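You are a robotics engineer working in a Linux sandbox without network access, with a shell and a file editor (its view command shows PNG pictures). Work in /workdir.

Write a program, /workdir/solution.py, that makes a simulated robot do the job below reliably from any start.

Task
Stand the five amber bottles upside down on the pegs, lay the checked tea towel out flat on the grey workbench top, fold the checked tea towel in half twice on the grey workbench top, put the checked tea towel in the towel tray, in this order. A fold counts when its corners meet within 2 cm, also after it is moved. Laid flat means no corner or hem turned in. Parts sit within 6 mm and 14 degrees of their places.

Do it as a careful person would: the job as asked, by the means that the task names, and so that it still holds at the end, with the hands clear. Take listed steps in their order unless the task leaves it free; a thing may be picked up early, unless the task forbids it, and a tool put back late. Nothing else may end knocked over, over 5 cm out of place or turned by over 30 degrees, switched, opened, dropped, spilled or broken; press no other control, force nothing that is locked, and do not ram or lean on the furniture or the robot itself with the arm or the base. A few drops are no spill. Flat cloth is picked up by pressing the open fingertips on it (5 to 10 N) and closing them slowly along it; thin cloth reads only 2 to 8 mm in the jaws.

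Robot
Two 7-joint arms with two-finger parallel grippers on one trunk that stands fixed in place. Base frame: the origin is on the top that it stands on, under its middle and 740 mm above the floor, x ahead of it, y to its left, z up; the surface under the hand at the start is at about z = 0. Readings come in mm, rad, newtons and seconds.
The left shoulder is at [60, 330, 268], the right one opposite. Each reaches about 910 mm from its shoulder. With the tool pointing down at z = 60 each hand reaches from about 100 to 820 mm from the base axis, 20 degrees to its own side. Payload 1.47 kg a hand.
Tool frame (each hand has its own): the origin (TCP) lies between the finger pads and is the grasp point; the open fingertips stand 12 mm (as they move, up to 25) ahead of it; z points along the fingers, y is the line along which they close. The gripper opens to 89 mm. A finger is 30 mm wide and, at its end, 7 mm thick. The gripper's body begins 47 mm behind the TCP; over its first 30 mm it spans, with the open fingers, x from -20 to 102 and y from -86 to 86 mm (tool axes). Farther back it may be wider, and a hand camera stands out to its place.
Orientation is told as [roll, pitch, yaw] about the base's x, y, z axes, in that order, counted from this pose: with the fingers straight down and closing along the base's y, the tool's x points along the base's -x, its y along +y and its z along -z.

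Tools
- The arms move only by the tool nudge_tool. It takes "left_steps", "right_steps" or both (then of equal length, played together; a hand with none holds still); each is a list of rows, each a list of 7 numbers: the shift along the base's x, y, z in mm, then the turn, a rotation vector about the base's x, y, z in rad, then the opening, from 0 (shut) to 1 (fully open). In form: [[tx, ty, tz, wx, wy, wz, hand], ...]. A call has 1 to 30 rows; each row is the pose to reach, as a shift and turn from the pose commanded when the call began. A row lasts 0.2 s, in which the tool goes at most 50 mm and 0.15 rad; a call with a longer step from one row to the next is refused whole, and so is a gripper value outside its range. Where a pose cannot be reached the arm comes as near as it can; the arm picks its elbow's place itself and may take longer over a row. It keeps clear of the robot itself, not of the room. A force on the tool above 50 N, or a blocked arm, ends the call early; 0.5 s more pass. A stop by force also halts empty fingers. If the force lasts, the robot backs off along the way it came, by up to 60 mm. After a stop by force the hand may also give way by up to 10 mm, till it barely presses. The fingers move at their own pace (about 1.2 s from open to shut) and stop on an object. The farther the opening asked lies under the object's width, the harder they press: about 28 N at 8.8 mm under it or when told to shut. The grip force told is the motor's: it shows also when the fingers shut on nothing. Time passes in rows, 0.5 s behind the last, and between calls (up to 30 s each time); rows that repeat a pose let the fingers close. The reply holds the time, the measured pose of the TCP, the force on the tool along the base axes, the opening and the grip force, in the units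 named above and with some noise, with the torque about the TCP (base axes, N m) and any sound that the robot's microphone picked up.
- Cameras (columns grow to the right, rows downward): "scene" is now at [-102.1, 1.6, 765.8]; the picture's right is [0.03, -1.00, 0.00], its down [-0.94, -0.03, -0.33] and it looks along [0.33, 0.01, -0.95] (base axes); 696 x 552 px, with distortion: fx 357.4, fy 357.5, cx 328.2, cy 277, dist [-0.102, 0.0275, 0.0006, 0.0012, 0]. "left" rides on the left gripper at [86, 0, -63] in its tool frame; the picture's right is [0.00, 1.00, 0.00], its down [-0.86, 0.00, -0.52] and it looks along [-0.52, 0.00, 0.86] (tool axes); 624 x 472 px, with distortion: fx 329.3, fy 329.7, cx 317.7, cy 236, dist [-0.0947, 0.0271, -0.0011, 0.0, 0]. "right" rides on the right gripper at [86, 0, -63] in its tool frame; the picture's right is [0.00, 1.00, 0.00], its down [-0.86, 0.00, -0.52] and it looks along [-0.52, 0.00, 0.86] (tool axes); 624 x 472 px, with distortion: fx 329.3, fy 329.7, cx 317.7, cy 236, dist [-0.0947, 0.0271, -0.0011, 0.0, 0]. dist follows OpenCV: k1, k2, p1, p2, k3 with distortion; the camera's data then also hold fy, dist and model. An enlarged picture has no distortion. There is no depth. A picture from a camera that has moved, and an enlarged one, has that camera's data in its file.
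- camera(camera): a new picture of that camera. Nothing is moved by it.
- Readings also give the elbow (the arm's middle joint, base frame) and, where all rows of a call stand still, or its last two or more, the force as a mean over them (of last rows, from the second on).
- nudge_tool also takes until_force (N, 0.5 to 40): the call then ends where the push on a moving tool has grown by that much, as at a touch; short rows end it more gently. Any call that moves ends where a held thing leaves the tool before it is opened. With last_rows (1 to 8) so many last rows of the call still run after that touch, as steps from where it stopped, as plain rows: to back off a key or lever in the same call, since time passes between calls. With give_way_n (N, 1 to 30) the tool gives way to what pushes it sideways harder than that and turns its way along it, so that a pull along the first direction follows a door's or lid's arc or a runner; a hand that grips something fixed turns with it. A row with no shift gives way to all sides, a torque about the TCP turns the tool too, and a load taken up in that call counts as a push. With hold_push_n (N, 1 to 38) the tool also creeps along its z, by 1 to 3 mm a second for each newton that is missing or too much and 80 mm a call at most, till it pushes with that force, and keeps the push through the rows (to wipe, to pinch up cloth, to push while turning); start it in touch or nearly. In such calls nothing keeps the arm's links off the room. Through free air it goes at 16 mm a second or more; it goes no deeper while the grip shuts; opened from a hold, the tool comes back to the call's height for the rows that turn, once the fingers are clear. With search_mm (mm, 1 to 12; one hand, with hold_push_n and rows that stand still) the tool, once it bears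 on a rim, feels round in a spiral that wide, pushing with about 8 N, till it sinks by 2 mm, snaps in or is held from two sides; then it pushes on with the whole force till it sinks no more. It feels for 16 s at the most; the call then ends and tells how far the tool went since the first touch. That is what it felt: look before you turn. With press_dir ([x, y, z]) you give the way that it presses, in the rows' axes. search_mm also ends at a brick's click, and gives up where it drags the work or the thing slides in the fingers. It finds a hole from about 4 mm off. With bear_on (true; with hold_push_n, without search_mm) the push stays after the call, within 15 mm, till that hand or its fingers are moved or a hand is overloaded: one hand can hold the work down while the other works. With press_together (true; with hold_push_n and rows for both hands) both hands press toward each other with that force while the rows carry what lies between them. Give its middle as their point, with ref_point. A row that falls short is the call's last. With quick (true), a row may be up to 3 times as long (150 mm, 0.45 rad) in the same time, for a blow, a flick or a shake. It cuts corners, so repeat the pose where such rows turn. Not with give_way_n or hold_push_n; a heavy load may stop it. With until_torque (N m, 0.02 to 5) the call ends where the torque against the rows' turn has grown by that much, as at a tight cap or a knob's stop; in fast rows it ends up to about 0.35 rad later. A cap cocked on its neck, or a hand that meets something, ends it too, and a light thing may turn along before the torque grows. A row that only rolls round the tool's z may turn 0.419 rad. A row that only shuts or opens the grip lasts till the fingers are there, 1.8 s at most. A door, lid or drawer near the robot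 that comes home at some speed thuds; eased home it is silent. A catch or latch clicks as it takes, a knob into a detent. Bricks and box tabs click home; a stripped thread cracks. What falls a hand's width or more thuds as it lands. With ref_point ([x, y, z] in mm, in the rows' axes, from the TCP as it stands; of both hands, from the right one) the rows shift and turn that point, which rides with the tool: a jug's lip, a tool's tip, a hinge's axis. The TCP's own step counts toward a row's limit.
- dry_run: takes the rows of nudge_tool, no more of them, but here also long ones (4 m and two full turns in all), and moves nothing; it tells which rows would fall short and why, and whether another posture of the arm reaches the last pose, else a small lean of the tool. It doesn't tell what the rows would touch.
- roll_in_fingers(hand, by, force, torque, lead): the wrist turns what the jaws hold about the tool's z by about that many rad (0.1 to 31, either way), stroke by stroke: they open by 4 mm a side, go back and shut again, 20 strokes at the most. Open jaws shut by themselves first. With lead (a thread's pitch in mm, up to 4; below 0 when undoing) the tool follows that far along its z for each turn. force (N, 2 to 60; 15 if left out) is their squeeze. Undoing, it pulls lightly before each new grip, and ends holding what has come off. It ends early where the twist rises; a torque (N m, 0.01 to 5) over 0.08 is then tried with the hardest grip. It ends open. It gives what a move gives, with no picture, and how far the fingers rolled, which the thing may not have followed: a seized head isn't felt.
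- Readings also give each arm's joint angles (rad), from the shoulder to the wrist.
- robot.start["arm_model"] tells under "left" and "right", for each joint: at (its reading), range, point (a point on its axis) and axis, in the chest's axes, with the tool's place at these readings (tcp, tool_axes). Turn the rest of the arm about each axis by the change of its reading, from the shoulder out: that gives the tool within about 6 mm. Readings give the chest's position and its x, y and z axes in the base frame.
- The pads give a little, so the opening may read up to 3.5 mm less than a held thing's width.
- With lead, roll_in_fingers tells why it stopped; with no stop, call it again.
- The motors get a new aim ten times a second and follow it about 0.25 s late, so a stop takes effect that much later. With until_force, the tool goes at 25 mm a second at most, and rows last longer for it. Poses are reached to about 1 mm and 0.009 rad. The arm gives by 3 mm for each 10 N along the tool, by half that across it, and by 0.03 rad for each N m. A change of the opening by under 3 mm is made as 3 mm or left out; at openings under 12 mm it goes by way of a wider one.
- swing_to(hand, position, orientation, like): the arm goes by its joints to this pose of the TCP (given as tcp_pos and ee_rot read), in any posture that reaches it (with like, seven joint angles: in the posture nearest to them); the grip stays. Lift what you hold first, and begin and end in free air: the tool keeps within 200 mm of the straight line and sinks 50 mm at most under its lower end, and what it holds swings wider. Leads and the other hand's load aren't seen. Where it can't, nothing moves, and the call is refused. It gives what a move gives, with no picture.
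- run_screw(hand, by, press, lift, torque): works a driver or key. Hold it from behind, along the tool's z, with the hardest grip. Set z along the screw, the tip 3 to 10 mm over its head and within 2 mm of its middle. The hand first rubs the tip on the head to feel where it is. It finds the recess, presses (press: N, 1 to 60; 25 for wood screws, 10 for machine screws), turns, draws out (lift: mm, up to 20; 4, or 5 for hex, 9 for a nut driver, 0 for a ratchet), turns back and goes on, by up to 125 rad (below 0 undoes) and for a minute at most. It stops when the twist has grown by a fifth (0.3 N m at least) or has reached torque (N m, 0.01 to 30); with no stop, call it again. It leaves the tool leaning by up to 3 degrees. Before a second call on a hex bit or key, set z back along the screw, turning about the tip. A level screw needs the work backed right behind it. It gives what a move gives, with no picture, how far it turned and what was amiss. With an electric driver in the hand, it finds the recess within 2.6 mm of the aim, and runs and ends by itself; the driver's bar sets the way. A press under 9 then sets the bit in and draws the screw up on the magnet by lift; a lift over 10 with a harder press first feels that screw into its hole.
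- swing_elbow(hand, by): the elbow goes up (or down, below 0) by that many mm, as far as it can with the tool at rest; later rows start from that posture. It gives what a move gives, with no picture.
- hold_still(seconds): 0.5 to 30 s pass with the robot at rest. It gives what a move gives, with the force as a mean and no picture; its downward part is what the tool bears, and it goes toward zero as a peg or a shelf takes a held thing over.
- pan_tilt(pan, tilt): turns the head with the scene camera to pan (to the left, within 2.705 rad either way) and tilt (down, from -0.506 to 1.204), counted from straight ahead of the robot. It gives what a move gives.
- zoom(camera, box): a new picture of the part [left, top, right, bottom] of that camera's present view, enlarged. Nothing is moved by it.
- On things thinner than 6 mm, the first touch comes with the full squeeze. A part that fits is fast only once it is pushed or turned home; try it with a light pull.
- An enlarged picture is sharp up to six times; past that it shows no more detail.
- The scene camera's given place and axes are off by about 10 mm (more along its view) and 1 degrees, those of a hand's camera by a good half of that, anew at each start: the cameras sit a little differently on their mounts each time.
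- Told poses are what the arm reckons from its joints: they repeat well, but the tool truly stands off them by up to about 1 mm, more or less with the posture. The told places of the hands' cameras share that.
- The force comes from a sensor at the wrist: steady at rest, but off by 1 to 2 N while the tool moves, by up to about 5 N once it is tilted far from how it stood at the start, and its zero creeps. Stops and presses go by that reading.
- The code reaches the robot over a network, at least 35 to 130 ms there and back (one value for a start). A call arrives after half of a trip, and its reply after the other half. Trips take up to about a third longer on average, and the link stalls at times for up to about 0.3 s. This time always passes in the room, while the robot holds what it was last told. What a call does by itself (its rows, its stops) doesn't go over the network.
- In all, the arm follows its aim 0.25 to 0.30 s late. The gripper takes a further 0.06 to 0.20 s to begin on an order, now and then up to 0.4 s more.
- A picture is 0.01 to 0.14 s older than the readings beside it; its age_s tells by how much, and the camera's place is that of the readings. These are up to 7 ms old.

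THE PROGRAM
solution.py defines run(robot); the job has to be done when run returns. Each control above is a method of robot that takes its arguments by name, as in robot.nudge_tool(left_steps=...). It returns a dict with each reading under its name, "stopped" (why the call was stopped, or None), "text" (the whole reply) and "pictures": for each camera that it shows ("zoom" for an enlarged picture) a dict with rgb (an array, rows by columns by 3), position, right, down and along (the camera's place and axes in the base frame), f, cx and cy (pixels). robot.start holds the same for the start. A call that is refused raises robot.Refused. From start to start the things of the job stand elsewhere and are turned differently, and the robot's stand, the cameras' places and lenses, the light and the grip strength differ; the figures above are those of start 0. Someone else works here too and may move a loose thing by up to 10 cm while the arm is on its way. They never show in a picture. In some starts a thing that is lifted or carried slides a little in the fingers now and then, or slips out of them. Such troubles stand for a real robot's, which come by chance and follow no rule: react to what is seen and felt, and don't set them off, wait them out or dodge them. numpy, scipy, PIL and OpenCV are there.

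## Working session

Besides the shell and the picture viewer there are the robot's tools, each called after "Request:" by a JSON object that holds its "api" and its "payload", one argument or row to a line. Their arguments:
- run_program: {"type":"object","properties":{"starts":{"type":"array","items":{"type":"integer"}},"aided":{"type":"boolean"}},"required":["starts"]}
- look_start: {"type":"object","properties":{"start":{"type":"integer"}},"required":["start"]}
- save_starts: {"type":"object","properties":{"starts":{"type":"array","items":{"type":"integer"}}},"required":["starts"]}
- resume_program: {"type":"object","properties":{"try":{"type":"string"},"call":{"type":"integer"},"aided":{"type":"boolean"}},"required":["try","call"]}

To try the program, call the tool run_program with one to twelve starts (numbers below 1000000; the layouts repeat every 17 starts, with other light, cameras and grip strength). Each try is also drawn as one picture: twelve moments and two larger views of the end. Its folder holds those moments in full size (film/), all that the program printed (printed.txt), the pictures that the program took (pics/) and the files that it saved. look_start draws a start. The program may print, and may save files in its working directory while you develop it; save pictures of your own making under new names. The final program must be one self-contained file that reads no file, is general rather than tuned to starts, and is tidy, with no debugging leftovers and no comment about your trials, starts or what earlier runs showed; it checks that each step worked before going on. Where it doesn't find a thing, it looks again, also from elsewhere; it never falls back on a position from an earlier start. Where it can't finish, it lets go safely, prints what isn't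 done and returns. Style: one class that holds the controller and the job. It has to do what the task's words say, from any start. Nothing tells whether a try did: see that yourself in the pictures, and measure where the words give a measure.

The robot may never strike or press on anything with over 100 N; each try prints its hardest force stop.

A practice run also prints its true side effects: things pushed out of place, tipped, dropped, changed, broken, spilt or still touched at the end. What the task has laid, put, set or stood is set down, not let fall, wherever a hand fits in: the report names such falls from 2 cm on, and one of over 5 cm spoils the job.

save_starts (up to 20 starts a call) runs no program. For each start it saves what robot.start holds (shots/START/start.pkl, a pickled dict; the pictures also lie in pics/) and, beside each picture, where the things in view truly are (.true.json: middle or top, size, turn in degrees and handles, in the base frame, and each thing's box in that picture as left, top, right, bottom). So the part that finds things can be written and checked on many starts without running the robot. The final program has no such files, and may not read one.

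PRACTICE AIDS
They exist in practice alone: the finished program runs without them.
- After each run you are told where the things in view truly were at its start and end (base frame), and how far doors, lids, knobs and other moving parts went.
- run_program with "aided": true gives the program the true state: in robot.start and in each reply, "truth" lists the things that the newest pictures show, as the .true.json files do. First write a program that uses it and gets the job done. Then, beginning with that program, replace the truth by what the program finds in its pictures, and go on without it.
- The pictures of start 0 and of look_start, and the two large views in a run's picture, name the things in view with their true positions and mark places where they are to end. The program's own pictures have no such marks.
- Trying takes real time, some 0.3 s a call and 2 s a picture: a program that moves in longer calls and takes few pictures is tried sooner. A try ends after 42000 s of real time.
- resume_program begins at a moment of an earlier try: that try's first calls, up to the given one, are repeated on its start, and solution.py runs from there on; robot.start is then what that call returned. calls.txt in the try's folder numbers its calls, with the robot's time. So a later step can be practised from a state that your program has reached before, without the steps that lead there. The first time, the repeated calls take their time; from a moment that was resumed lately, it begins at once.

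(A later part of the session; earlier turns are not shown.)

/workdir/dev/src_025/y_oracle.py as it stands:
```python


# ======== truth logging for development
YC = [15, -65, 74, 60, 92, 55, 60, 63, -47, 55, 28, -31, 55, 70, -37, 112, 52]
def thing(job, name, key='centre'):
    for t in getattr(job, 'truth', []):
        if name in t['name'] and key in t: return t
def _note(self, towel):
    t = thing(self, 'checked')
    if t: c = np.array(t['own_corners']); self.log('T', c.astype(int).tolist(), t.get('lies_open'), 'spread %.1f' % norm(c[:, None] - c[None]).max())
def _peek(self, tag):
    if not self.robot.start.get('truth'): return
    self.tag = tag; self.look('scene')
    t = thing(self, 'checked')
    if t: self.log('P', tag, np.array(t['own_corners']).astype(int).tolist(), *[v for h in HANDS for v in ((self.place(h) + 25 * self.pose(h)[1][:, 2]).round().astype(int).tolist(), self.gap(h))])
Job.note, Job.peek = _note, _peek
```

```bash
cd /workdir; ls; wc -l src/*; cat build.sh
```

```text
__pycache__
build.sh
dev
pics
runs
shots
solution.py
src
start0
   253 src/a_geo.py
   109 src/b_arm.py
   147 src/b_cloth.py
   270 src/c_ctl.py
   408 src/d_bottles.py
   164 src/e_bench.py
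   325 src/f_cloth.py
    71 src/g_job.py
     9 src/x1.py
    43 src/x2.py
    56 src/x3.py
     8 src/x4.py
     3 src/x5.py
    16 src/y_oracle.py
    37 src/z_dev.py
  1919 total
#!/bin/bash
# build.sh xN : development build with experiment xN
cd /workdir; cat src/[a-h]_*.py src/z_dev.py src/y_oracle.py src/$1.py > solution.py; python3 -m py_compile solution.py
```

```bash
cd /workdir; cat src/f_cloth.py
```

```text
    # ------------------------------------------------------------ handling cloth

    def abreast(self, middle, span, yaws, angle=0.0, tucks=0.0):
        """Poses for both hands on either side of a place, on a line along y turned by angle."""
        across = np.r_[toward(angle + PI / 2), 0] * span / 2
        return {hand: self.over(hand, middle + SIDE[hand] * across, yaw + angle, tuck=tuck)
                for hand, yaw, tuck in zip(HANDS, yaws, np.broadcast_to(tucks, 2))}

    def together(self, poses, step=25, rest=0):
        self.go(step, rest, **{hand: [pose[hand] for pose in poses] for hand in HANDS})

    def holds(self, *hands):
        return all(1.0 < self.gap(hand) < 20 and self.width[hand] == 0 for hand in hands)

    def pinch(self, **grasps):
        """Presses the open fingertips on the cloth at (place, yaw, opening) and closes them along it."""
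        self.go(rest=1, **{hand: [self.over(hand, [*place, 160], yaw, width), (np.r_[place, finger_lead(width) + 22], tool_axes(yaw), None)]
                           for hand, (place, yaw, width) in grasps.items()})
        self.attempt(9, options=dict(until_force=5), **{hand: [(np.r_[place, finger_lead(width) + 4], None, None)]
                                                        for hand, (place, yaw, width) in grasps.items()})
        shares = [1, 1, 1, 1, 2 / 3, 1 / 3, 0, 0]
        self.rows(dict(hold_push_n=7), **{hand: [[0] * 6 + [share * grasp[2]] for share in shares] for hand, grasp in grasps.items()})
        return self.holds(*grasps)

    def pinch_corner(self, hand, find):
        """Makes the best pinch that find offers and lifts it a little; looks and tries again where it slips."""
        tried = []
        for _ in range(3):
            choices = find(hand, tried)
            if not choices:
                return False
            _, place, yaw, width = min(choices, key=lambda choice: choice[0] + sum(norm(choice[1] - old) < 15 for old in tried))
            self.log("pinch", hand, place, yaw, width)  # DEV
            tried.append(place)
            self.ascend([hand], 160)
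            if not (self.holds(OTHER[hand]) or self.attempt_swing(hand, self.over(hand, [*place, 220], yaw))):
                continue
            if self.pinch(**{hand: (place, yaw, width)}) and self.attempt(25, **{hand: [self.raised(hand, 50)]}) and self.holds(hand):
                return True
            self.let_go([hand], 60)
            self.park([hand])
        return False

    def let_go(self, hands, width):
        self.rows(**{hand: [[0, 0, up, 0, 0, 0, width] for up in (0, 0, 10, 35, 75)] for hand in hands})

    def put_down(self):
        """Draws whatever the hands still hold of the towel onto the lane and lets go of it there."""
        hands = [hand for hand in HANDS if self.holds(hand)]
        for hand in HANDS:
            if hand not in hands:
                self.let_go([hand], 50)
                self.park([hand])
        if hands:
            self.ascend(hands, 220)
            middle = np.mean([self.place(hand) for hand in hands], 0)
            way = [[430, self.lane, 260], [300, self.lane, 70]]
            self.attempt(30, **{hand: [(self.place(hand) + place - middle, None, None) for place in way] for hand in hands})
            self.let_go(hands, 50)

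    def stretch(self, most):
        """Draws the hands apart till the cloth between them is taut; returns their distance."""
        across = self.place("left") - self.place("right")
        shifts = 6 * np.arange(1, np.clip((most - norm(across)) / 12 + 1, 2, 30))
        self.rows(dict(until_force=3), **{hand: [[*(SIDE[hand] * shift * unit(across)), 0, 0, 0, 0] for shift in shifts] for hand in HANDS})
        if not self.holds(*HANDS):
            raise RuntimeError("the towel slipped out")
        return norm(self.place("left") - self.place("right"))

    def hem_poses(self, places, tilts, width, angle=0.0, under=0):
        """Both hands closing along x with their fingertips at these places, tilted back toward the robot.

        With under = 1 the places are those of the outer fingers' tips."""
        poses = {}
        for hand, tilt in zip(places, np.broadcast_to(tilts, 2)):
            yaw, splay = self.stance[hand]
            frame = turn(UP * angle) @ turn([0, tilt, 0])
            axes = frame @ turn([-SIDE[hand] * splay, 0, 0]) @ tool_axes(yaw)
            back = finger_lead(width) * axes[:, 2] - 15 * np.sin(splay) * frame[:, 2] + under * width / 2 * frame[:, 0]
            poses[hand] = (places[hand] - back, axes, width)
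        return poses

    def hem_way(self, way, width=0, under=0):
        """Poses along a way of (x or both hands' x, z, tilt), each hand at its own y; near its base it tilts back more."""
        poses = []
        for x, z, tilt in way:
            places = {hand: np.array([own, self.sides[hand], z]) for hand, own in zip(HANDS, np.broadcast_to(x, 2))}
            least = np.interp([norm(places[hand][:2] - BASE[hand]) for hand in HANDS], [230, 262, 340, 420], [0.14, 0, -0.25, -0.5])
            poses.append(self.hem_poses(places, np.maximum(tilt, least), width, 0.0, under))
        return poses

    def slide(self, places, shifts):
        """Presses the fingertips on the cloth at these places and moves it by the shifts."""
        self.together([self.hem_poses({hand: np.r_[places[hand], z] for hand in HANDS}, 0, 16) for z in (90, 8)], 35, 1)
        count = int(max(norm(shift) for shift in shifts.values()) / 8) + 2
        shares = np.r_[np.zeros(4), np.linspace(0, 1, min(count, 24))[1:], 1]
        self.rows(dict(hold_push_n=5, press_dir=[0, 0, -1]),
                  **{hand: [[*(share * shifts[hand]), 0, 0, 0, 0, 16] for share in shares] for hand in HANDS})
        self.together([{hand: self.raised(hand, 110) for hand in HANDS}], 30)

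    def push_out(self, towel, stance, overhang, span, offset=0.0):
        """Slides the towel till its far edge overhangs the bench, ready for hands so far apart about an offset from
        that edge's middle; returns the towel's corners as they lie then."""
        self.stance = stance
        for hand in HANDS:
            self.swing(hand, self.hem_poses({hand: np.array([self.edge - 30, self.lane + SIDE[hand] * 190, 210])}, 0, 16)[hand])
        for last in (False, False, True):
            corners = fit_sheet(towel)[0]
            middle = corners[1:3, 1].mean()
            self.sides = {hand: middle + offset + SIDE[hand] * span / 2 for hand in HANDS}
            hems = {hand: rim(towel, y, 1) for hand, y in self.sides.items()}
            aside = np.clip(middle, self.lane - 12, self.lane + 12) - middle
            self.log("push", np.array(list(hems.values())) - self.edge, aside)  # DEV
            if last or abs(aside) < 10 and all(abs(self.edge + overhang - x) < 5 for x in hems.values()):
                return corners
            inside = np.clip(list(self.sides.values()), self.right_bound + 20, self.left_bound() - 24)
            self.slide({hand: np.array([min(hems[hand], self.edge) - 55, y]) for hand, y in zip(HANDS, inside)},
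                       {hand: np.array([self.edge + overhang - hems[hand], aside]) for hand in HANDS})
            towel = self.watch_towel()

    def take_hem(self):
        """Scoops up the edge of the cloth that overhangs the bench and grips it by its faces."""
        edge = self.edge
        self.together(self.hem_way([(edge + 22, 120, 0.3), (edge + 38, 30, 0.6)], 80, 1), 35, 1)
        self.peek("above")  # DEV
        self.together(self.hem_way([(edge + x, z, 0.6) for x, z in ((38, -26), (8, -25), (4, -9), (0, 5))], 80, 1), 15, 1)
        self.together([self.hem_way([(edge, 5, 0.6)], width, 1)[0] for width in (64, 48, 36, 24, 12, 0, 0)], 15, 1)
        if not self.holds(*HANDS):
            self.drop_hem([20, 0, 30])
            raise RuntimeError("the towel's edge was missed")
        self.together(self.hem_way([(edge - 6, 30, 0.5)]), 15)
        before = {hand: self.place(hand)[1] for hand in HANDS}
        self.rows(dict(until_force=2), **{hand: [[0, SIDE[hand] * shift, 0, 0, 0, 0, 0] for shift in (2, 4, 6)] for hand in HANDS})
        self.sides = {hand: self.sides[hand] + self.place(hand)[1] - before[hand] - SIDE[hand] for hand in HANDS}
        self.peek("gripped")  # DEV

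    def shift_sides(self, shift):
        self.sides = {hand: y + shift for hand, y in self.sides.items()}

    def drop_hem(self, away=None):
        """Opens the jaws a little and draws the fingers off the cloth, by default along themselves."""
        ways = {hand: -45 * self.pose(hand)[1][:, 2] if away is None else np.array(away) for hand in HANDS}
        self.rows(**{hand: [[*(share * way), 0, 0, 0, 22] for share in (0, 0, 0, 0.3, 0.6, 1)] for hand, way in ways.items()})
        self.ascend(HANDS, 180)

    # ------------------------------------------------------------ spreading the towel

    def take_trailing(self, hand):
        """The other hand trails the towel over the lane, and this one takes the corner that is dragged last."""
        holder, side = OTHER[hand], SIDE[hand]
        self.park([hand])
        for lower in (0, 0, 130, 240):
            way = [self.over(holder, [x, self.lane + side * y, z], -0.9 * side)
                   for x, y, z in ((235, 110, 560 - lower), (280, 80, 505 - lower), (575, -150, 280 - 0.8 * lower))]
            self.ascend([holder], 220)
            self.go(rest=5, **{holder: way[:1]})
            self.go(35, **{holder: way[1:]})
            if self.pinch_corner(hand, self.trailing_corner):
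                return
        raise RuntimeError("no trailing corner was caught")

    def stretch_diagonal(self):
        """Lifts the towel by both hands and draws it taut; returns their distance."""
        span = np.clip(norm(self.place("left") - self.place("right")), 230, 380)
        self.together([{hand: self.raised(hand, 50) for hand in HANDS}, self.abreast([400, self.lane + 30, 380], span, (0.4, -0.4))], 40)
        return self.stretch(560)

    def lay_diagonal(self, span):
        """Lays down the two flaps that hang from the diagonal; returns the hand beside the better one and its length."""
        poses = [self.abreast([x, self.lane + 38, z], span - slack, (0.4, -0.4))
                 for x, z, slack in ((200, 355, 12), (255, 285, 15), (335, 212, 20), (480, 100, 22))]
        self.together(poses[:1], 35, 4)
        self.together(poses[1:], 35)
        towel = self.watch_towel(290)
        flaps = [(doubt, hand, norm(tip - self.fingertips(hand)[:2])) for hand in HANDS
                 for doubt, tip, _ in flap_tips(towel, self.fingertips(hand)[:2]) if doubt < 3.2]
        self.log("lay", [(round(float(a), 1), b, int(c)) for a, b, c in flaps])  # DEV
        return min(flaps, default=(0, None, 0))[1:]

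    def take_flap(self, hand):
        """The other hand leans aside, and this one lets go and takes the corner of the flap next to it."""
        holder = OTHER[hand]
        self.go(20, **{hand: [(self.place(hand) - [30, 12 * SIDE[hand], 15], None, None)]})
        self.let_go([hand], 54)
        axes = tool_axes(0.6 * SIDE[holder], 0.5 * toward(PI + 0.6 * SIDE[holder]))
        self.go(25, **{holder: [(self.fingertips(holder) - 15 * UP - 25 * axes[:, 2], axes, None)], hand: [self.raised(hand, 75)]})
        return self.pinch_corner(hand, self.flap_corner) and self.holds(holder)

    def stretch_short_side(self):
        """Hangs the towel from both hands beyond the bench's edge and draws it nearly taut; returns their distance."""
        self.together([{hand: self.raised(hand, 110) for hand in HANDS}, self.abreast([540, self.lane, 440], 176, (0.25, -0.25))], 35)
        span = max(176, self.stretch(300) - 8)
        self.log("short", span)  # DEV
        return span

    def take_short_side(self, towel):
        """Takes trailing corners, hand after hand, till two opposite ones are held, and then the one next to either;
        goes on from that one till the two are well apart, and returns their distance."""
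        holder = "right" if towel["outline"][:, 1].mean() < self.lane + 200 else "left"
        if not self.pinch_corner(holder, self.loose_corner):
            raise RuntimeError("the towel could not be picked up")
        for rounds in range(8):
            self.take_trailing(OTHER[holder])
            span = self.stretch_diagonal()
            self.log("diagonal", span)  # DEV
            better, length = self.lay_diagonal(span) if span > 0.8 * TOWEL_LENGTH else (None, 0)
            if better and not self.take_flap(OTHER[better]):
                holder = better
                continue
            span = self.stretch_short_side() if length > 226 - 4 * rounds else 0
            if span > 203 - 3 * rounds:
                return span
            self.let_go([better or holder], 54)
            holder = OTHER[better or holder]
        raise RuntimeError("the corners of a short side were not caught")

    def spread(self, towel):
        """Hangs the towel from the corners of a short side and draws it in over the bench's far edge."""
        def clear_of_rack(x, y, z, tuck):
            for up in range(0, 130, 6):
                poses = self.abreast([x, y, z + up], span, (0.25, -0.25), tucks=tuck)
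                if all(clearance(*pose[:2], 30, self.rack, self.standing(), False) > 8 for pose in poses.values()):
                    break
            return poses

        span = self.take_short_side(towel)
        end = min(self.lane, max(185 - span / 2, self.right_bound + 15 + span / 2))
        way = [(570, self.lane, 330, 0), (400, self.lane, 170, 0.2), *np.linspace((300, self.lane, 125, 0.3), (200, end, 85, 0.2), 5),
               (175, end, 68, 0.15), (150, end, 50, 0.1)]
        self.together([clear_of_rack(*step) for step in way], 30)
        self.let_go(HANDS, 30)
        self.ascend(HANDS, 180)
        self.together([self.abreast([330, self.lane, 230], 300, (0.6, -0.6))], 45)

    def spread_again(self, towel):
        """Takes the towel by the faces of its far hem and draws it in once more, which leaves no corner creased."""
        self.push_out(towel, WIDE, 15, min(TOWEL_WIDTH - 52, 2 * (self.lane - self.right_bound - 35)))
        self.take_hem()
        self.shift_sides(self.lane - np.mean(list(self.sides.values())))
        self.together(self.hem_way([(480, 200, 0.1), (470, 400, -0.25), (545, 445, -0.45), (590, 420, -0.5)]), 35, 4)
        self.peek("hang")  # DEV
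        end = self.edge - TOWEL_LENGTH + 14
        self.together(self.hem_way([(590, 330, -0.4), (400, 160, 0.1), (300, 105, 0.3), (200, 66, 0.55), (end, 34, 0.7)]), 30, 1)
        self.peek("drawn")  # DEV
        self.drop_hem([-8, 0, 40])
        self.together([self.abreast([330, self.lane, 230], 300, (PI / 2, -PI / 2))], 45)

    # ------------------------------------------------------------ folding and stowing it

    def fold_over(self, towel, stance, span, offset, flush):
        """Takes the towel by its far side and turns that over onto the near side, flush with the edges at these hands."""
        corners = self.push_out(towel, stance, 16, span, offset)
        height = (corners[1:3, 0].mean() - corners[::3, 0].mean()) / 2 + (8 if len(flush) > 1 else -17)
        insets = {hand: corner[1] - self.sides[hand] for hand, corner in zip(HANDS, corners[2:0:-1])}
        depths = np.array([np.interp(self.sides[hand], corners[1:3, 1], corners[1:3, 0]) - self.edge for hand in HANDS])
        self.take_hem()
        self.together(self.hem_way([(self.edge + 2, 100, 0.3), (self.edge + 22, height, 0.1)]), 20, 1)
        lower = self.watch_towel()
        near = np.array([rim(lower, self.sides[hand], -1) for hand in HANDS])
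        rise = lower["outline"][np.abs(lower["outline"][:, 0] - near.mean() - 38) < 12, 1]
        shift = np.mean([SIDE[hand] * (SIDE[hand] * rise).max() - insets[hand] - self.sides[hand] for hand in flush])
        self.log("aim", near, depths, shift)  # DEV
        self.shift_sides(np.clip(shift, -30, 30))
        x = near + np.clip(depths, 8, 24) + 4
        way = [(x + 195, 212, 0.05), (x + 120, 138, -0.05), (x + 55, 88, -0.15), (x + 12, 32, -0.25), (x, 16, -0.25)]
        self.together(self.hem_way([step for step in way if step[1] < height + 10]), 18, 1)
        self.peek("over")  # DEV
        self.drop_hem()

    def fold_across(self, towel):
        self.fold_over(towel, WIDE, TOWEL_WIDTH - 52, 0, HANDS)

    def turn_towel(self, towel, goal=-PI / 2, width=80, lead=0):
        """Presses the fingertips on the doubled towel near its short sides and turns it till those face along x."""
        def poses(angle, middle, up=0):
            """With the towel's long axis turned by this angle from y, and its corners clear of the edge and the rack."""
            reach = np.abs([toward(angle), toward(angle + PI / 2)]).T @ [TOWEL_LENGTH / 4, TOWEL_WIDTH / 2]
            middle = np.array([min(middle[0], self.edge - 5 - reach[0]), max(middle[1], self.right_bound + 10 + reach[1])]) if up == 0 else middle
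            return {hand: (np.r_[middle + SIDE[hand] * (span / 2 * toward(angle + PI / 2) - lead * toward(angle)), finger_lead(width) + 3 + up],
                           tool_axes(angle + SIDE[hand] * PI / 2), width) for hand in HANDS}

        corners = fit_sheet(towel)[0]
        axis = max(corners[2] + corners[3] - corners[0] - corners[1], corners[0] + corners[3] - corners[1] - corners[2], key=norm)
        start, middle, span = (heading(axis) + PI / 4) % PI - 3 * PI / 4, corners.mean(0), TOWEL_WIDTH - 62
        for hand, (place, axes, _) in poses(start, middle, 190).items():
            self.swing(hand, (place, axes))
        self.together([poses(start, middle, up) for up in (60, 4)], 35, 1)
        shares = np.linspace(0, 1, 25)[1:]
        way = [poses(start + share * (goal - start), middle + share * np.array([0, self.lane - middle[1]])) for share in shares]
        way = [poses(start, middle, 4)] * 4 + [{hand: (place + 4 * UP, axes, width) for hand, (place, axes, _) in pose.items()} for pose in way + way[-1:]]
        self.attempt(25, options=dict(hold_push_n=5, press_dir=[0, 0, -1]), **{hand: [pose[hand] for pose in way] for hand in HANDS})
        self.peek("turned")  # DEV
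        self.together([{hand: self.raised(hand, 110) for hand in HANDS}], 30)
        if goal:
            self.go(left=[self.over("left", [500, self.lane + 170, 270], PI / 2)], right=[self.over("right", [330, self.lane - 170, 250], -PI / 2)])

    def fold_along(self, towel):
        self.fold_over(towel, NARROW, 162, -3, ["left"])

    def stow(self, towel):
        """Takes the folded towel by its spine and lays it down in the tray."""
        self.return_tray(towel["outline"][:, 1].max() + 14)
        middle = self.push_out(self.watch_towel(), NARROW, 20, 162, -3)[:, 1].mean()
        self.take_hem()
        for tilt in (0.15, 0.8, 0.35):
            if self.gap("left") > 7.5:
                self.grip("left", 20)
                self.go(10, left=[(*self.hem_way([(self.edge - 8, 28, tilt)])[0]["left"][:2], None)])
                self.grip("left", 0)
                self.log("regrip", tilt, self.gap("left"))  # DEV
        if not self.holds(*HANDS):
            raise RuntimeError("the towel slipped out")
        self.together(self.hem_way([(self.edge - 28, 90, 0.4), (self.edge - 73, 185, 0.2)]), 25)

        def over_tray(along, z):
            centre, angle = self.tray[:2], self.tray[2]
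            places = {hand: np.r_[centre + along * toward(angle) + (self.sides[hand] - middle) * toward(angle + PI / 2), z] for hand in HANDS}
            return self.hem_poses(places, (np.interp(places["left"][0], [210, 300, 380], [0.65, 0.4, 0.3]), 0.15), 0, angle)
        self.together([over_tray(-95, 185)], 30, 3)
        self.peek("hang3")  # DEV
        self.together([over_tray(*step) for step in ((-95, 155), (-65, 125), (-20, 92), (70, 38), (108, 22))], 18, 1)
        self.peek("down")  # DEV
        self.drop_hem()
        self.go(right=[self.over("right", [430, self.tray[1] - 220, 250], -PI / 2)], left=[self.over("left", [420, self.tray[1] + 180, 250], -PI / 2)])
```

```bash
cd /workdir; cat src/g_job.py src/e_bench.py src/z_dev.py src/y_oracle.py src/x4.py src/x5.py src/x1.py
```

```text
    # ------------------------------------------------------------ the job

    def towel_state(self, towel, highest):
        """How far the towel has come, judged by its outline, but no further than highest."""
        corners, missing = fit_sheet(towel)
        right, far, left, near = side_lengths(corners)
        deep, wide = np.array([right, left]), np.array([far, near])
        square = abs(heading(corners[1] + corners[2] - corners[0] - corners[3]))
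        in_lane = self.right_bound - 70 < corners[:, 1].min() and corners[:, 1].max() < self.left_bound() + 70

        def measures(depth, width):
            return np.all(np.abs(deep - depth) < 16) and np.all(np.abs(wide - width) < 16)
        self.log("state", highest, corners.round().astype(int).tolist(), side_lengths(corners).round(1), missing.round(1).tolist())  # DEV
        box = np.sort(cv2.minAreaRect(towel["outline"].astype(np.float32))[1])
        turned = measures(TOWEL_WIDTH, TOWEL_LENGTH / 2)
        tests = {STOWED: np.all(np.abs(box - [TOWEL_WIDTH / 2 + 5, TOWEL_LENGTH / 2 + 5]) < 18) and self.outside_tray(towel["outline"]).max() < 3,
                 QUARTERED: in_lane and square < 0.3 and measures(TOWEL_WIDTH / 2, TOWEL_LENGTH / 2),
                 TURNED: in_lane and square < 0.2 and turned,
                 HALVED: in_lane and (turned or measures(TOWEL_LENGTH / 2, TOWEL_WIDTH)),
                 FLAT: in_lane and square < 0.3 and deep.min() > 0.965 * TOWEL_LENGTH and wide.min() > 0.96 * TOWEL_WIDTH and missing.max() < 10,
                 ROUGH: in_lane and square < 0.3 and deep.min() > 0.7 * TOWEL_LENGTH and far > 0.88 * TOWEL_WIDTH and missing[1:3].max() < 25,
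                 CRUMPLED: True}
        return max(state for state, passed in tests.items() if passed and state <= highest)

    def handle_towel(self):
        """Looks at the towel and takes the next step from the state that it is in, till it lies folded in the tray."""
        steps = (self.spread, self.spread_again, self.fold_across, self.turn_towel, self.fold_along, self.stow)
        towel, state = self.find_towel(), CRUMPLED
        for _ in range(self.patience):
            try:
                if state in (CRUMPLED, HALVED) and self.widen_lane():
                    towel = self.find_towel()
                steps[state](towel)
            except self.troubles as trouble:
                print("trying again, as", trouble)
                self.log("TROUBLE", str(trouble)[:150])  # DEV
                self.put_down()
            self.park()
            towel = self.find_towel(self.tray[1], 7.0) if state == QUARTERED and self.find_tray() else self.find_towel()
            state = self.towel_state(towel, max(state + 1, FLAT))
            self.log("STATE", state)  # DEV
            if state == STOWED:
                return
        raise RuntimeError("the towel is not folded and in the tray")

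    def tidy_up(self):
        """Takes the hands clear, and slides the tray back if it had to make way."""
        self.park()
        if self.tray_shift.any():
            self.return_tray(-np.inf)

    def work(self):
        """Takes the job's steps in their order; where one can't be finished, it says what isn't done."""
        undone = ["standing the bottles on the pegs", "spreading, folding and stowing the towel", "tidying up"]
        try:
            self.calibrate_head() or self.calibrate_head()
            self.stand_bottles()
            undone.pop(0)
            self.survey_bench()
            self.handle_towel()
            undone.pop(0)
        except self.troubles as trouble:
            print("stopped, as", trouble)
            self.log("STOPPED", str(trouble)[:150])  # DEV
        try:
            self.tidy_up()
            undone.pop()
        except self.troubles as trouble:
            print("stopped, as", trouble)
        print("not done: " + "; ".join(undone) if undone else "done")

    # ------------------------------------------------------------ the bench and the tray

    def park(self, hands=HANDS):
        """Takes the hands out of the head's view of the lane."""
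        for hand in sorted(hands, key=lambda hand: -SIDE[hand] * (self.place(hand)[1] - self.lane)):
            pose = self.over(hand, [470, self.lane + SIDE[hand] * 290, 320], PI - SIDE[hand] * 1.2)
            self.ascend([hand], 205)
            if norm(self.place(hand) - pose[0]) > 10:
                self.swing(hand, pose)

    def find_tray(self):
        """Updates the tray's place and angle; tells whether it was seen."""
        rough = fit_tray(self.look("scene"), self.grey) if self.tray is None else self.tray
        if rough is None:
            return False
        view = self.zoom([[*(rough[:2] + 260 * np.array([x, y])), 0] for x in (-1, 1) for y in (-1, 1)])
        tray = fit_tray(view, self.grey, rough)
        self.log("tray", None if tray is None else tray * [1, 1, 57.3])  # DEV
        if tray is not None:
            self.tray = tray
        return tray is not None

    def move_tray(self, goal):
        """Slides the tray by its far wall to this place and angle."""
        def at_wall(tray, z, width=None):
            return np.r_[tray[:2] + (TRAY_SIZE[0] / 2 - 2) * toward(tray[2]), z], tool_axes(tray[2] + SIDE[hand] * PI / 2), width

        hand, before = "left", self.tray
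        for _ in range(3):
            self.swing(hand, self.over(hand, at_wall(self.tray, 220)[0], SIDE[hand] * PI / 2))
            self.go(rest=1, **{hand: [at_wall(self.tray, 62, 32)]})
            if self.attempt(6, options=dict(until_force=6), **{hand: [at_wall(self.tray, 36)]}):
                self.grip(hand, 0)
                if self.holds(hand):
                    self.attempt(6, 1, dict(until_force=15), **{hand: [at_wall(goal, 36)]})
                self.grip(hand, 26)
            self.park()
            if self.find_tray() and norm((self.tray - goal) * [1, 1, 150]) < 12:
                break
        self.tray_shift += self.tray - before

    def widen_lane(self):
        """Slides the tray aside where the lane is too narrow to turn the towel in; tells whether it had to."""
        narrow = self.find_tray() and self.left_bound() < self.right_bound + LANE_WIDTH - 10
        if narrow:
            self.move_tray(np.array([self.tray[0], max(self.tray[1], self.right_bound + LANE_WIDTH + TRAY_SIZE[1] / 2), 0.0]))
        return narrow

    def return_tray(self, least):
        """Slides the tray back by as much as it was moved, but keeps its right wall beyond this y."""
        if self.find_tray():
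            goal = self.tray - self.tray_shift
            if tray_rim(goal)[0][:, 1].min() < least:
                goal[1:] = max(goal[1], least + TRAY_SIZE[1] / 2), 0.0
            if norm((self.tray - goal) * [1, 1, 90]) > 30:
                self.move_tray(goal)

    def left_bound(self):
        return tray_rim(self.tray)[0][:, 1].min()

    def survey_bench(self):
        """Finds the far edge, the tray and a free lane for the towel."""
        for shift in (0, 120, -240):
            self.lane += shift
            self.park()
            self.head = self.look("scene")
            self.grey = usual_grey(plan_view(self.head)[300:1100, 280:500])
            if self.find_tray():
                break
        else:
            raise RuntimeError("the tray was not found")
        view = self.zoom([[x, self.tray[1] + y, 0] for x in (60, 600) for y in (-650, -100)])
        self.edge = bench_edge(plan_view(view), self.grey)
        things = [pixels + PLAN_ORIGIN for pixels in blobs(morph(wood_mask(plan_view(view, BOARD_HEIGHT), self.grey), cv2.MORPH_OPEN, 2), 1500)]
        things = np.vstack(things + [rack_block(self.rack)[:, :2]])
        self.right_bound = things[(things[:, 0] < self.edge - 4) & (things[:, 1] < self.tray[1]), 1].max(initial=BASE["right"][1] + BASE_RADIUS)
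        least = self.right_bound + TOWEL_WIDTH / 2 + 25
        while clearance(np.array([335, least - 145, 25]), tool_axes(-PI / 2), 46, self.rack, self.standing(), False) < 6:
            least += 3
        self.lane = min(least, BASE["left"][1] - BASE_RADIUS - TOWEL_WIDTH / 2 + 3)
        self.log("bench", self.edge, self.right_bound, self.lane)  # DEV

    # ------------------------------------------------------------ finding the towel

    def see_towel(self, middle=None, reach=235, z=1.0):
        """The towel as the head sees it round this y, by default in the lane; None where it isn't there."""
        middle = self.lane if middle is None else middle
        view = self.zoom([[x, middle + y, 0] for x in (40, 590) for y in (-reach, reach)])
        plan = plan_view(view, z)
        white = [rack_block(self.rack)] + [np.c_[base + BASE_RADIUS * toward(np.arange(0, 6.3, 0.3)).T, np.full(21, 8)] for base in BASE.values()]
        for points in white:
            shade = on_plane(view, project(view, points), z)[:, :2] - PLAN_ORIGIN
            cv2.fillConvexPoly(plan, cv2.convexHull(shade.astype(np.int32)), (0, 0, 0))
        towel = towel_view(plan, self.grey, self.edge)
        self.note(towel)  # DEV
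        return towel

    def watch_towel(self, reach=235):
        towel = self.see_towel(reach=reach)
        if towel is None:
            raise RuntimeError("the towel is out of sight")
        return towel

    def find_towel(self, middle=None, z=1.0):
        """Looks for the towel with the hands out of the way: where it should be, then over the whole bench."""
        self.park()
        middle = self.lane if middle is None else middle
        towel = self.see_towel(middle, z=z)
        if towel and np.abs(towel["outline"][:, 1] - middle).max() < 228:
            return towel
        for shift in (0, 250, -250):
            for hand in HANDS[:2 * bool(shift)]:
                self.swing(hand, self.over(hand, [430, SIDE[hand] * 330 + shift, 380], PI))
            towel = self.see_towel(50, 650, z)
            if towel:
                return self.see_towel(towel["outline"][:, 1].mean(), 300, z) or towel
        raise RuntimeError("the towel was not found")

    def outside_tray(self, points):
        """How far each point lies outside the tray."""
        return (np.abs((points - self.tray[:2]) @ np.c_[toward(self.tray[2]), toward(self.tray[2] + PI / 2)]) - TRAY_SIZE / 2).max(1)

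    def room_to_pinch(self, place, yaw, width):
        """The least gap between a pinching hand and the rack, the bottles, the tray's walls and the bench's edge."""
        tips = place + np.array([side * (width / 2 + 4) * toward(yaw + PI / 2) + along * toward(yaw) for side in (1, -1) for along in (-12, 12)])
        outside = self.outside_tray(tips) + 2
        return min(clearance(np.r_[place, finger_lead(width)], tool_axes(yaw), width, self.rack, self.standing(), False),
                   max(outside.min(), -outside.max()) - 6, self.edge - place[0] - 10)

    def pinch_choices(self, hand, tip, inward, depth, width, swivels):
        """Ways (cost, place, yaw, opening) to pinch so deep inside a tip, closing along inward turned by a swivel."""
        place = tip + depth * toward(inward)
        choices = []
        for swivel in swivels:
            for yaw in (inward + swivel + PI / 2, inward + swivel - PI / 2):
                room = min(self.room_to_pinch(place, yaw, width), self.reach_margin(hand, np.r_[place, 25], tool_axes(yaw)) + 12,
                           self.reach_margin(hand, *self.over(hand, [*place, 160], yaw)[:2]) + 12)
                if room > 4:
                    choices.append((abs(swivel - swivels[0]) + 0.3 * abs(wrap(yaw - SIDE[hand] * 1.1)), place, yaw, width))
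        return choices

    def loose_corner(self, hand, tried):
        """A pinch at the likeliest corner of the lying towel, else in its middle."""
        towel = self.find_towel()
        middle = np.array(np.unravel_index(towel["distance"].argmin(), towel["distance"].shape))[::-1] + PLAN_ORIGIN
        return [(doubt + cost + norm(tip - BASE[hand]) / 200, *grasp) for doubt, tip, inward in outline_corners(towel) + [(6, middle, 0.0)]
                for cost, *grasp in self.pinch_choices(hand, tip, inward, 38, 70, (0, 0.5, -0.5, 0.9, -0.9))]

    def trailing_corner(self, hand, tried):
        """A pinch at the end of the towel that the other hand has dragged last."""
        towel, holder = self.see_towel(), self.place(OTHER[hand])[:2]
        lying = towel["outline"][towel["outline"][:, 0] < self.edge - 50] if towel else []
        if len(lying) < 30 or norm(lying - holder).max() < 185:
            return []
        tip = lying[norm(lying - holder).argmax()]
        inward = unit(towel["outline"][norm(towel["outline"] - tip) < 50].mean(0) - tip) + unit(holder - tip)
        return self.pinch_choices(hand, tip, heading(inward), *((38, 70) if tried else (26, 54)), (0, 0.4, -0.4))

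    def flap_corner(self, hand, tried):
        """A pinch at the corner that shares a short side with the one in the other hand."""
        towel = self.see_towel(reach=260)
        return [(doubt + cost, *grasp) for doubt, tip, inward in (flap_tips(towel, self.fingertips(OTHER[hand])[:2]) if towel else []) if doubt < 4.5
                for cost, *grasp in self.pinch_choices(hand, tip, inward, *((42, 54) if tried else (37, 46)), (PI / 2, PI / 4, 3 * PI / 4))]


# ======== development harness
import pickle, time, traceback
LOG, TAGS, BEGAN, MINUTES = [], [], time.time(), 135
np.set_printoptions(suppress=True, precision=3, linewidth=250)
def _log(self, *a):
    LOG.append('   ' + ' '.join(str(np.round(x, 2).tolist() if isinstance(x, (np.ndarray, float, np.floating)) or isinstance(x, list) and x and isinstance(x[0], float) else x) for x in a))
_call = Job.call
def _dev_call(self, name, **kw):
    t = time.time(); self.n = getattr(self, 'n', 0) + 1
    if t - BEGAN > 60 * MINUTES: raise TimeoutError('dev limit')
    r = _call(self, name, **kw)
    hs = [h for h in HANDS if h + '_steps' in kw or kw.get('hand') == h]
    who = [f.name for f in traceback.extract_stack()[:-1] if f.name not in ('go', 'attempt', 'rows', 'look', 'look_from', '<listcomp>', 'swing', 'grip', 'zoom', '<lambda>')][-1]
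    LOG.append('#%d %s %s t=%.1f r%.0f %s %s' % (self.n, who, name[:5], self.now['time'], time.time() - t, (r.get('stopped') or '')[:150],
               ' '.join('%s%s%s F%s w%s q%s' % (h[0], r[h + '_tcp_pos'], r[h + '_ee_rot'], r[h + '_ft_force'], r[h + '_gripper_width'], np.round(r[h + '_joint angles'], 2).tolist()) for h in hs)))
    for key in r:
        if 'sound' in key or 'hear' in key: LOG.append('   SOUND %s' % r[key])
    if r.get('pictures'):
        self.truth = r.get('truth', [])
        for c, p in r['pictures'].items():
            TAGS.append(dict(tag=getattr(self, 'tag', None) or who, n=self.n, cam=kw.get('camera'), truth=self.truth, err=self.camera_error[kw.get('camera')].copy(), pic={k: v for k, v in p.items() if k != 'rgb'},
                             rep={k: v for k, v in self.now.items() if k not in ('pictures', 'text', 'truth')}))
        self.tag = None
    return r
Job.log, Job.call = _log, _dev_call
ARM_MODEL = {'left': {'at': [1.06552, -0.39706, -0.3927, 2.11063, -0.15097, 1.4029, -2.41571], 'range': [[-3.05433, 3.05433], [-2.02458, 2.05949], [-3.05433, 3.05433], [-0.05236, 3.15905], [-3.05433, 3.05433], [-1.65806, 3.10669], [-3.05433, 3.05433]], 'point': [[60.0, 330.0, 0.0], [60.0, 330.0, 0.0], [5.2, 429.1, 270.2], [44.4, 399.7, 289.0], [314.2, 175.7, 307.1], [314.2, 175.7, 307.1], [371.0, 125.3, 210.1]], 'axis': [[0.0, 0.0, -1.0], [0.8751, 0.484, 0.0], [0.1872, -0.3384, -0.9222], [0.6377, 0.756, -0.148], [-0.7372, 0.6546, 0.1676], [0.664, 0.7477, 0.0003], [0.0001, -0.0005, 1.0]], 'slides': [False, False, False, False, False, False, False], 'tcp': [371.0, 125.4, 60.3], 'tool_axes': [[-1.0, 0.0004, 0.0001], [0.0004, 1.0, 0.0005], [-0.0001, 0.0005, -1.0]]}, 'right': {'at': [1.0081, -0.46548, -0.35867, 2.08445, -0.1576, 1.49802, -2.44224], 'range':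 [[-3.05433, 3.05433], [-2.02458, 2.05949], [-3.05433, 3.05433], [-0.05236, 3.15905], [-3.05433, 3.05433], [-1.65806, 3.10669], [-3.05433, 3.05433]], 'point': [[60.0, -330.0, 0.0], [60.0, -330.0, 0.0], [-10.2, -441.2, 261.9], [28.9, -413.9, 283.9], [303.0, -200.6, 335.3], [303.0, -200.6, 335.3], [361.2, -151.7, 238.2]], 'axis': [[0.0, 0.0, 1.0], [-0.8458, 0.5334, 0.0], [-0.2394, -0.3797, 0.8936], [-0.6247, 0.7648, 0.1576], [0.765, 0.6399, -0.073], [-0.6416, 0.7671, 0.001], [-0.0009, 0.0006, -1.0]], 'slides': [False, False, False, False, False, False, False], 'tcp': [361.1, -151.7, 88.4], 'tool_axes': [[-1.0, 0.0029, 0.0009], [0.0029, 1.0, 0.0006], [-0.0009, 0.0006, -1.0]]}}
def run(robot):
    robot.start.setdefault('arm_model', ARM_MODEL)
    job = Job(robot)
    try:
        experiment(job)
    except Exception:
        LOG.append(traceback.format_exc()); print(traceback.format_exc()[-400:])
    finally:
        open('log.txt', 'w').write('\n'.join(LOG) + '\n'); pickle.dump(TAGS, open('tags.pkl', 'wb'))


# ======== truth logging for development
YC = [15, -65, 74, 60, 92, 55, 60, 63, -47, 55, 28, -31, 55, 70, -37, 112, 52]
def thing(job, name, key='centre'):
    for t in getattr(job, 'truth', []):
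        if name in t['name'] and key in t: return t
def _note(self, towel):
    t = thing(self, 'checked')
    if t: c = np.array(t['own_corners']); self.log('T', c.astype(int).tolist(), t.get('lies_open'), 'spread %.1f' % norm(c[:, None] - c[None]).max())
def _peek(self, tag):
    if not self.robot.start.get('truth'): return
    self.tag = tag; self.look('scene')
    t = thing(self, 'checked')
    if t: self.log('P', tag, np.array(t['own_corners']).astype(int).tolist(), *[v for h in HANDS for v in ((self.place(h) + 25 * self.pose(h)[1][:, 2]).round().astype(int).tolist(), self.gap(h))])
Job.note, Job.peek = _note, _peek
def experiment(job):
    """cloth only, rack from the truth"""
    job.calibrate_head()
    t = thing(job, 'rack') or [t for t in job.robot.start['truth'] if 'rack' in t['name']][0]
    job.rack = np.array([*t['centre'][:2], 94, np.radians(t['yaw']), 0, 0]); job.filled = list(range(5))
    job.survey_bench()
    try: job.handle_towel()
    finally: job.tidy_up()
def experiment(job):
    job.bias = (1, 4)[int(job.robot.start['left_tcp_pos'][0]) % 2]; job.log('bias', job.bias)
    job.work()
def experiment(job):
    for h in HANDS: job.swing(h, job.over(h, [470, SIDE[h] * 340, 300], PI))
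    job.calibrate_head()
    job.lane = YC[layout(job) if thing(job, 'rack') else 0]
    job.park(); job.tag = 'bench'; job.look('scene')
    for y in (-250, 50, 350):
        job.tag = 'bench'; job.zoom([[x, y + d, 0] for x in (30, 600) for d in (-220, 220)])
    job.stand_bottles()
    job.park(); job.tag = 'after'; job.look('scene')
```

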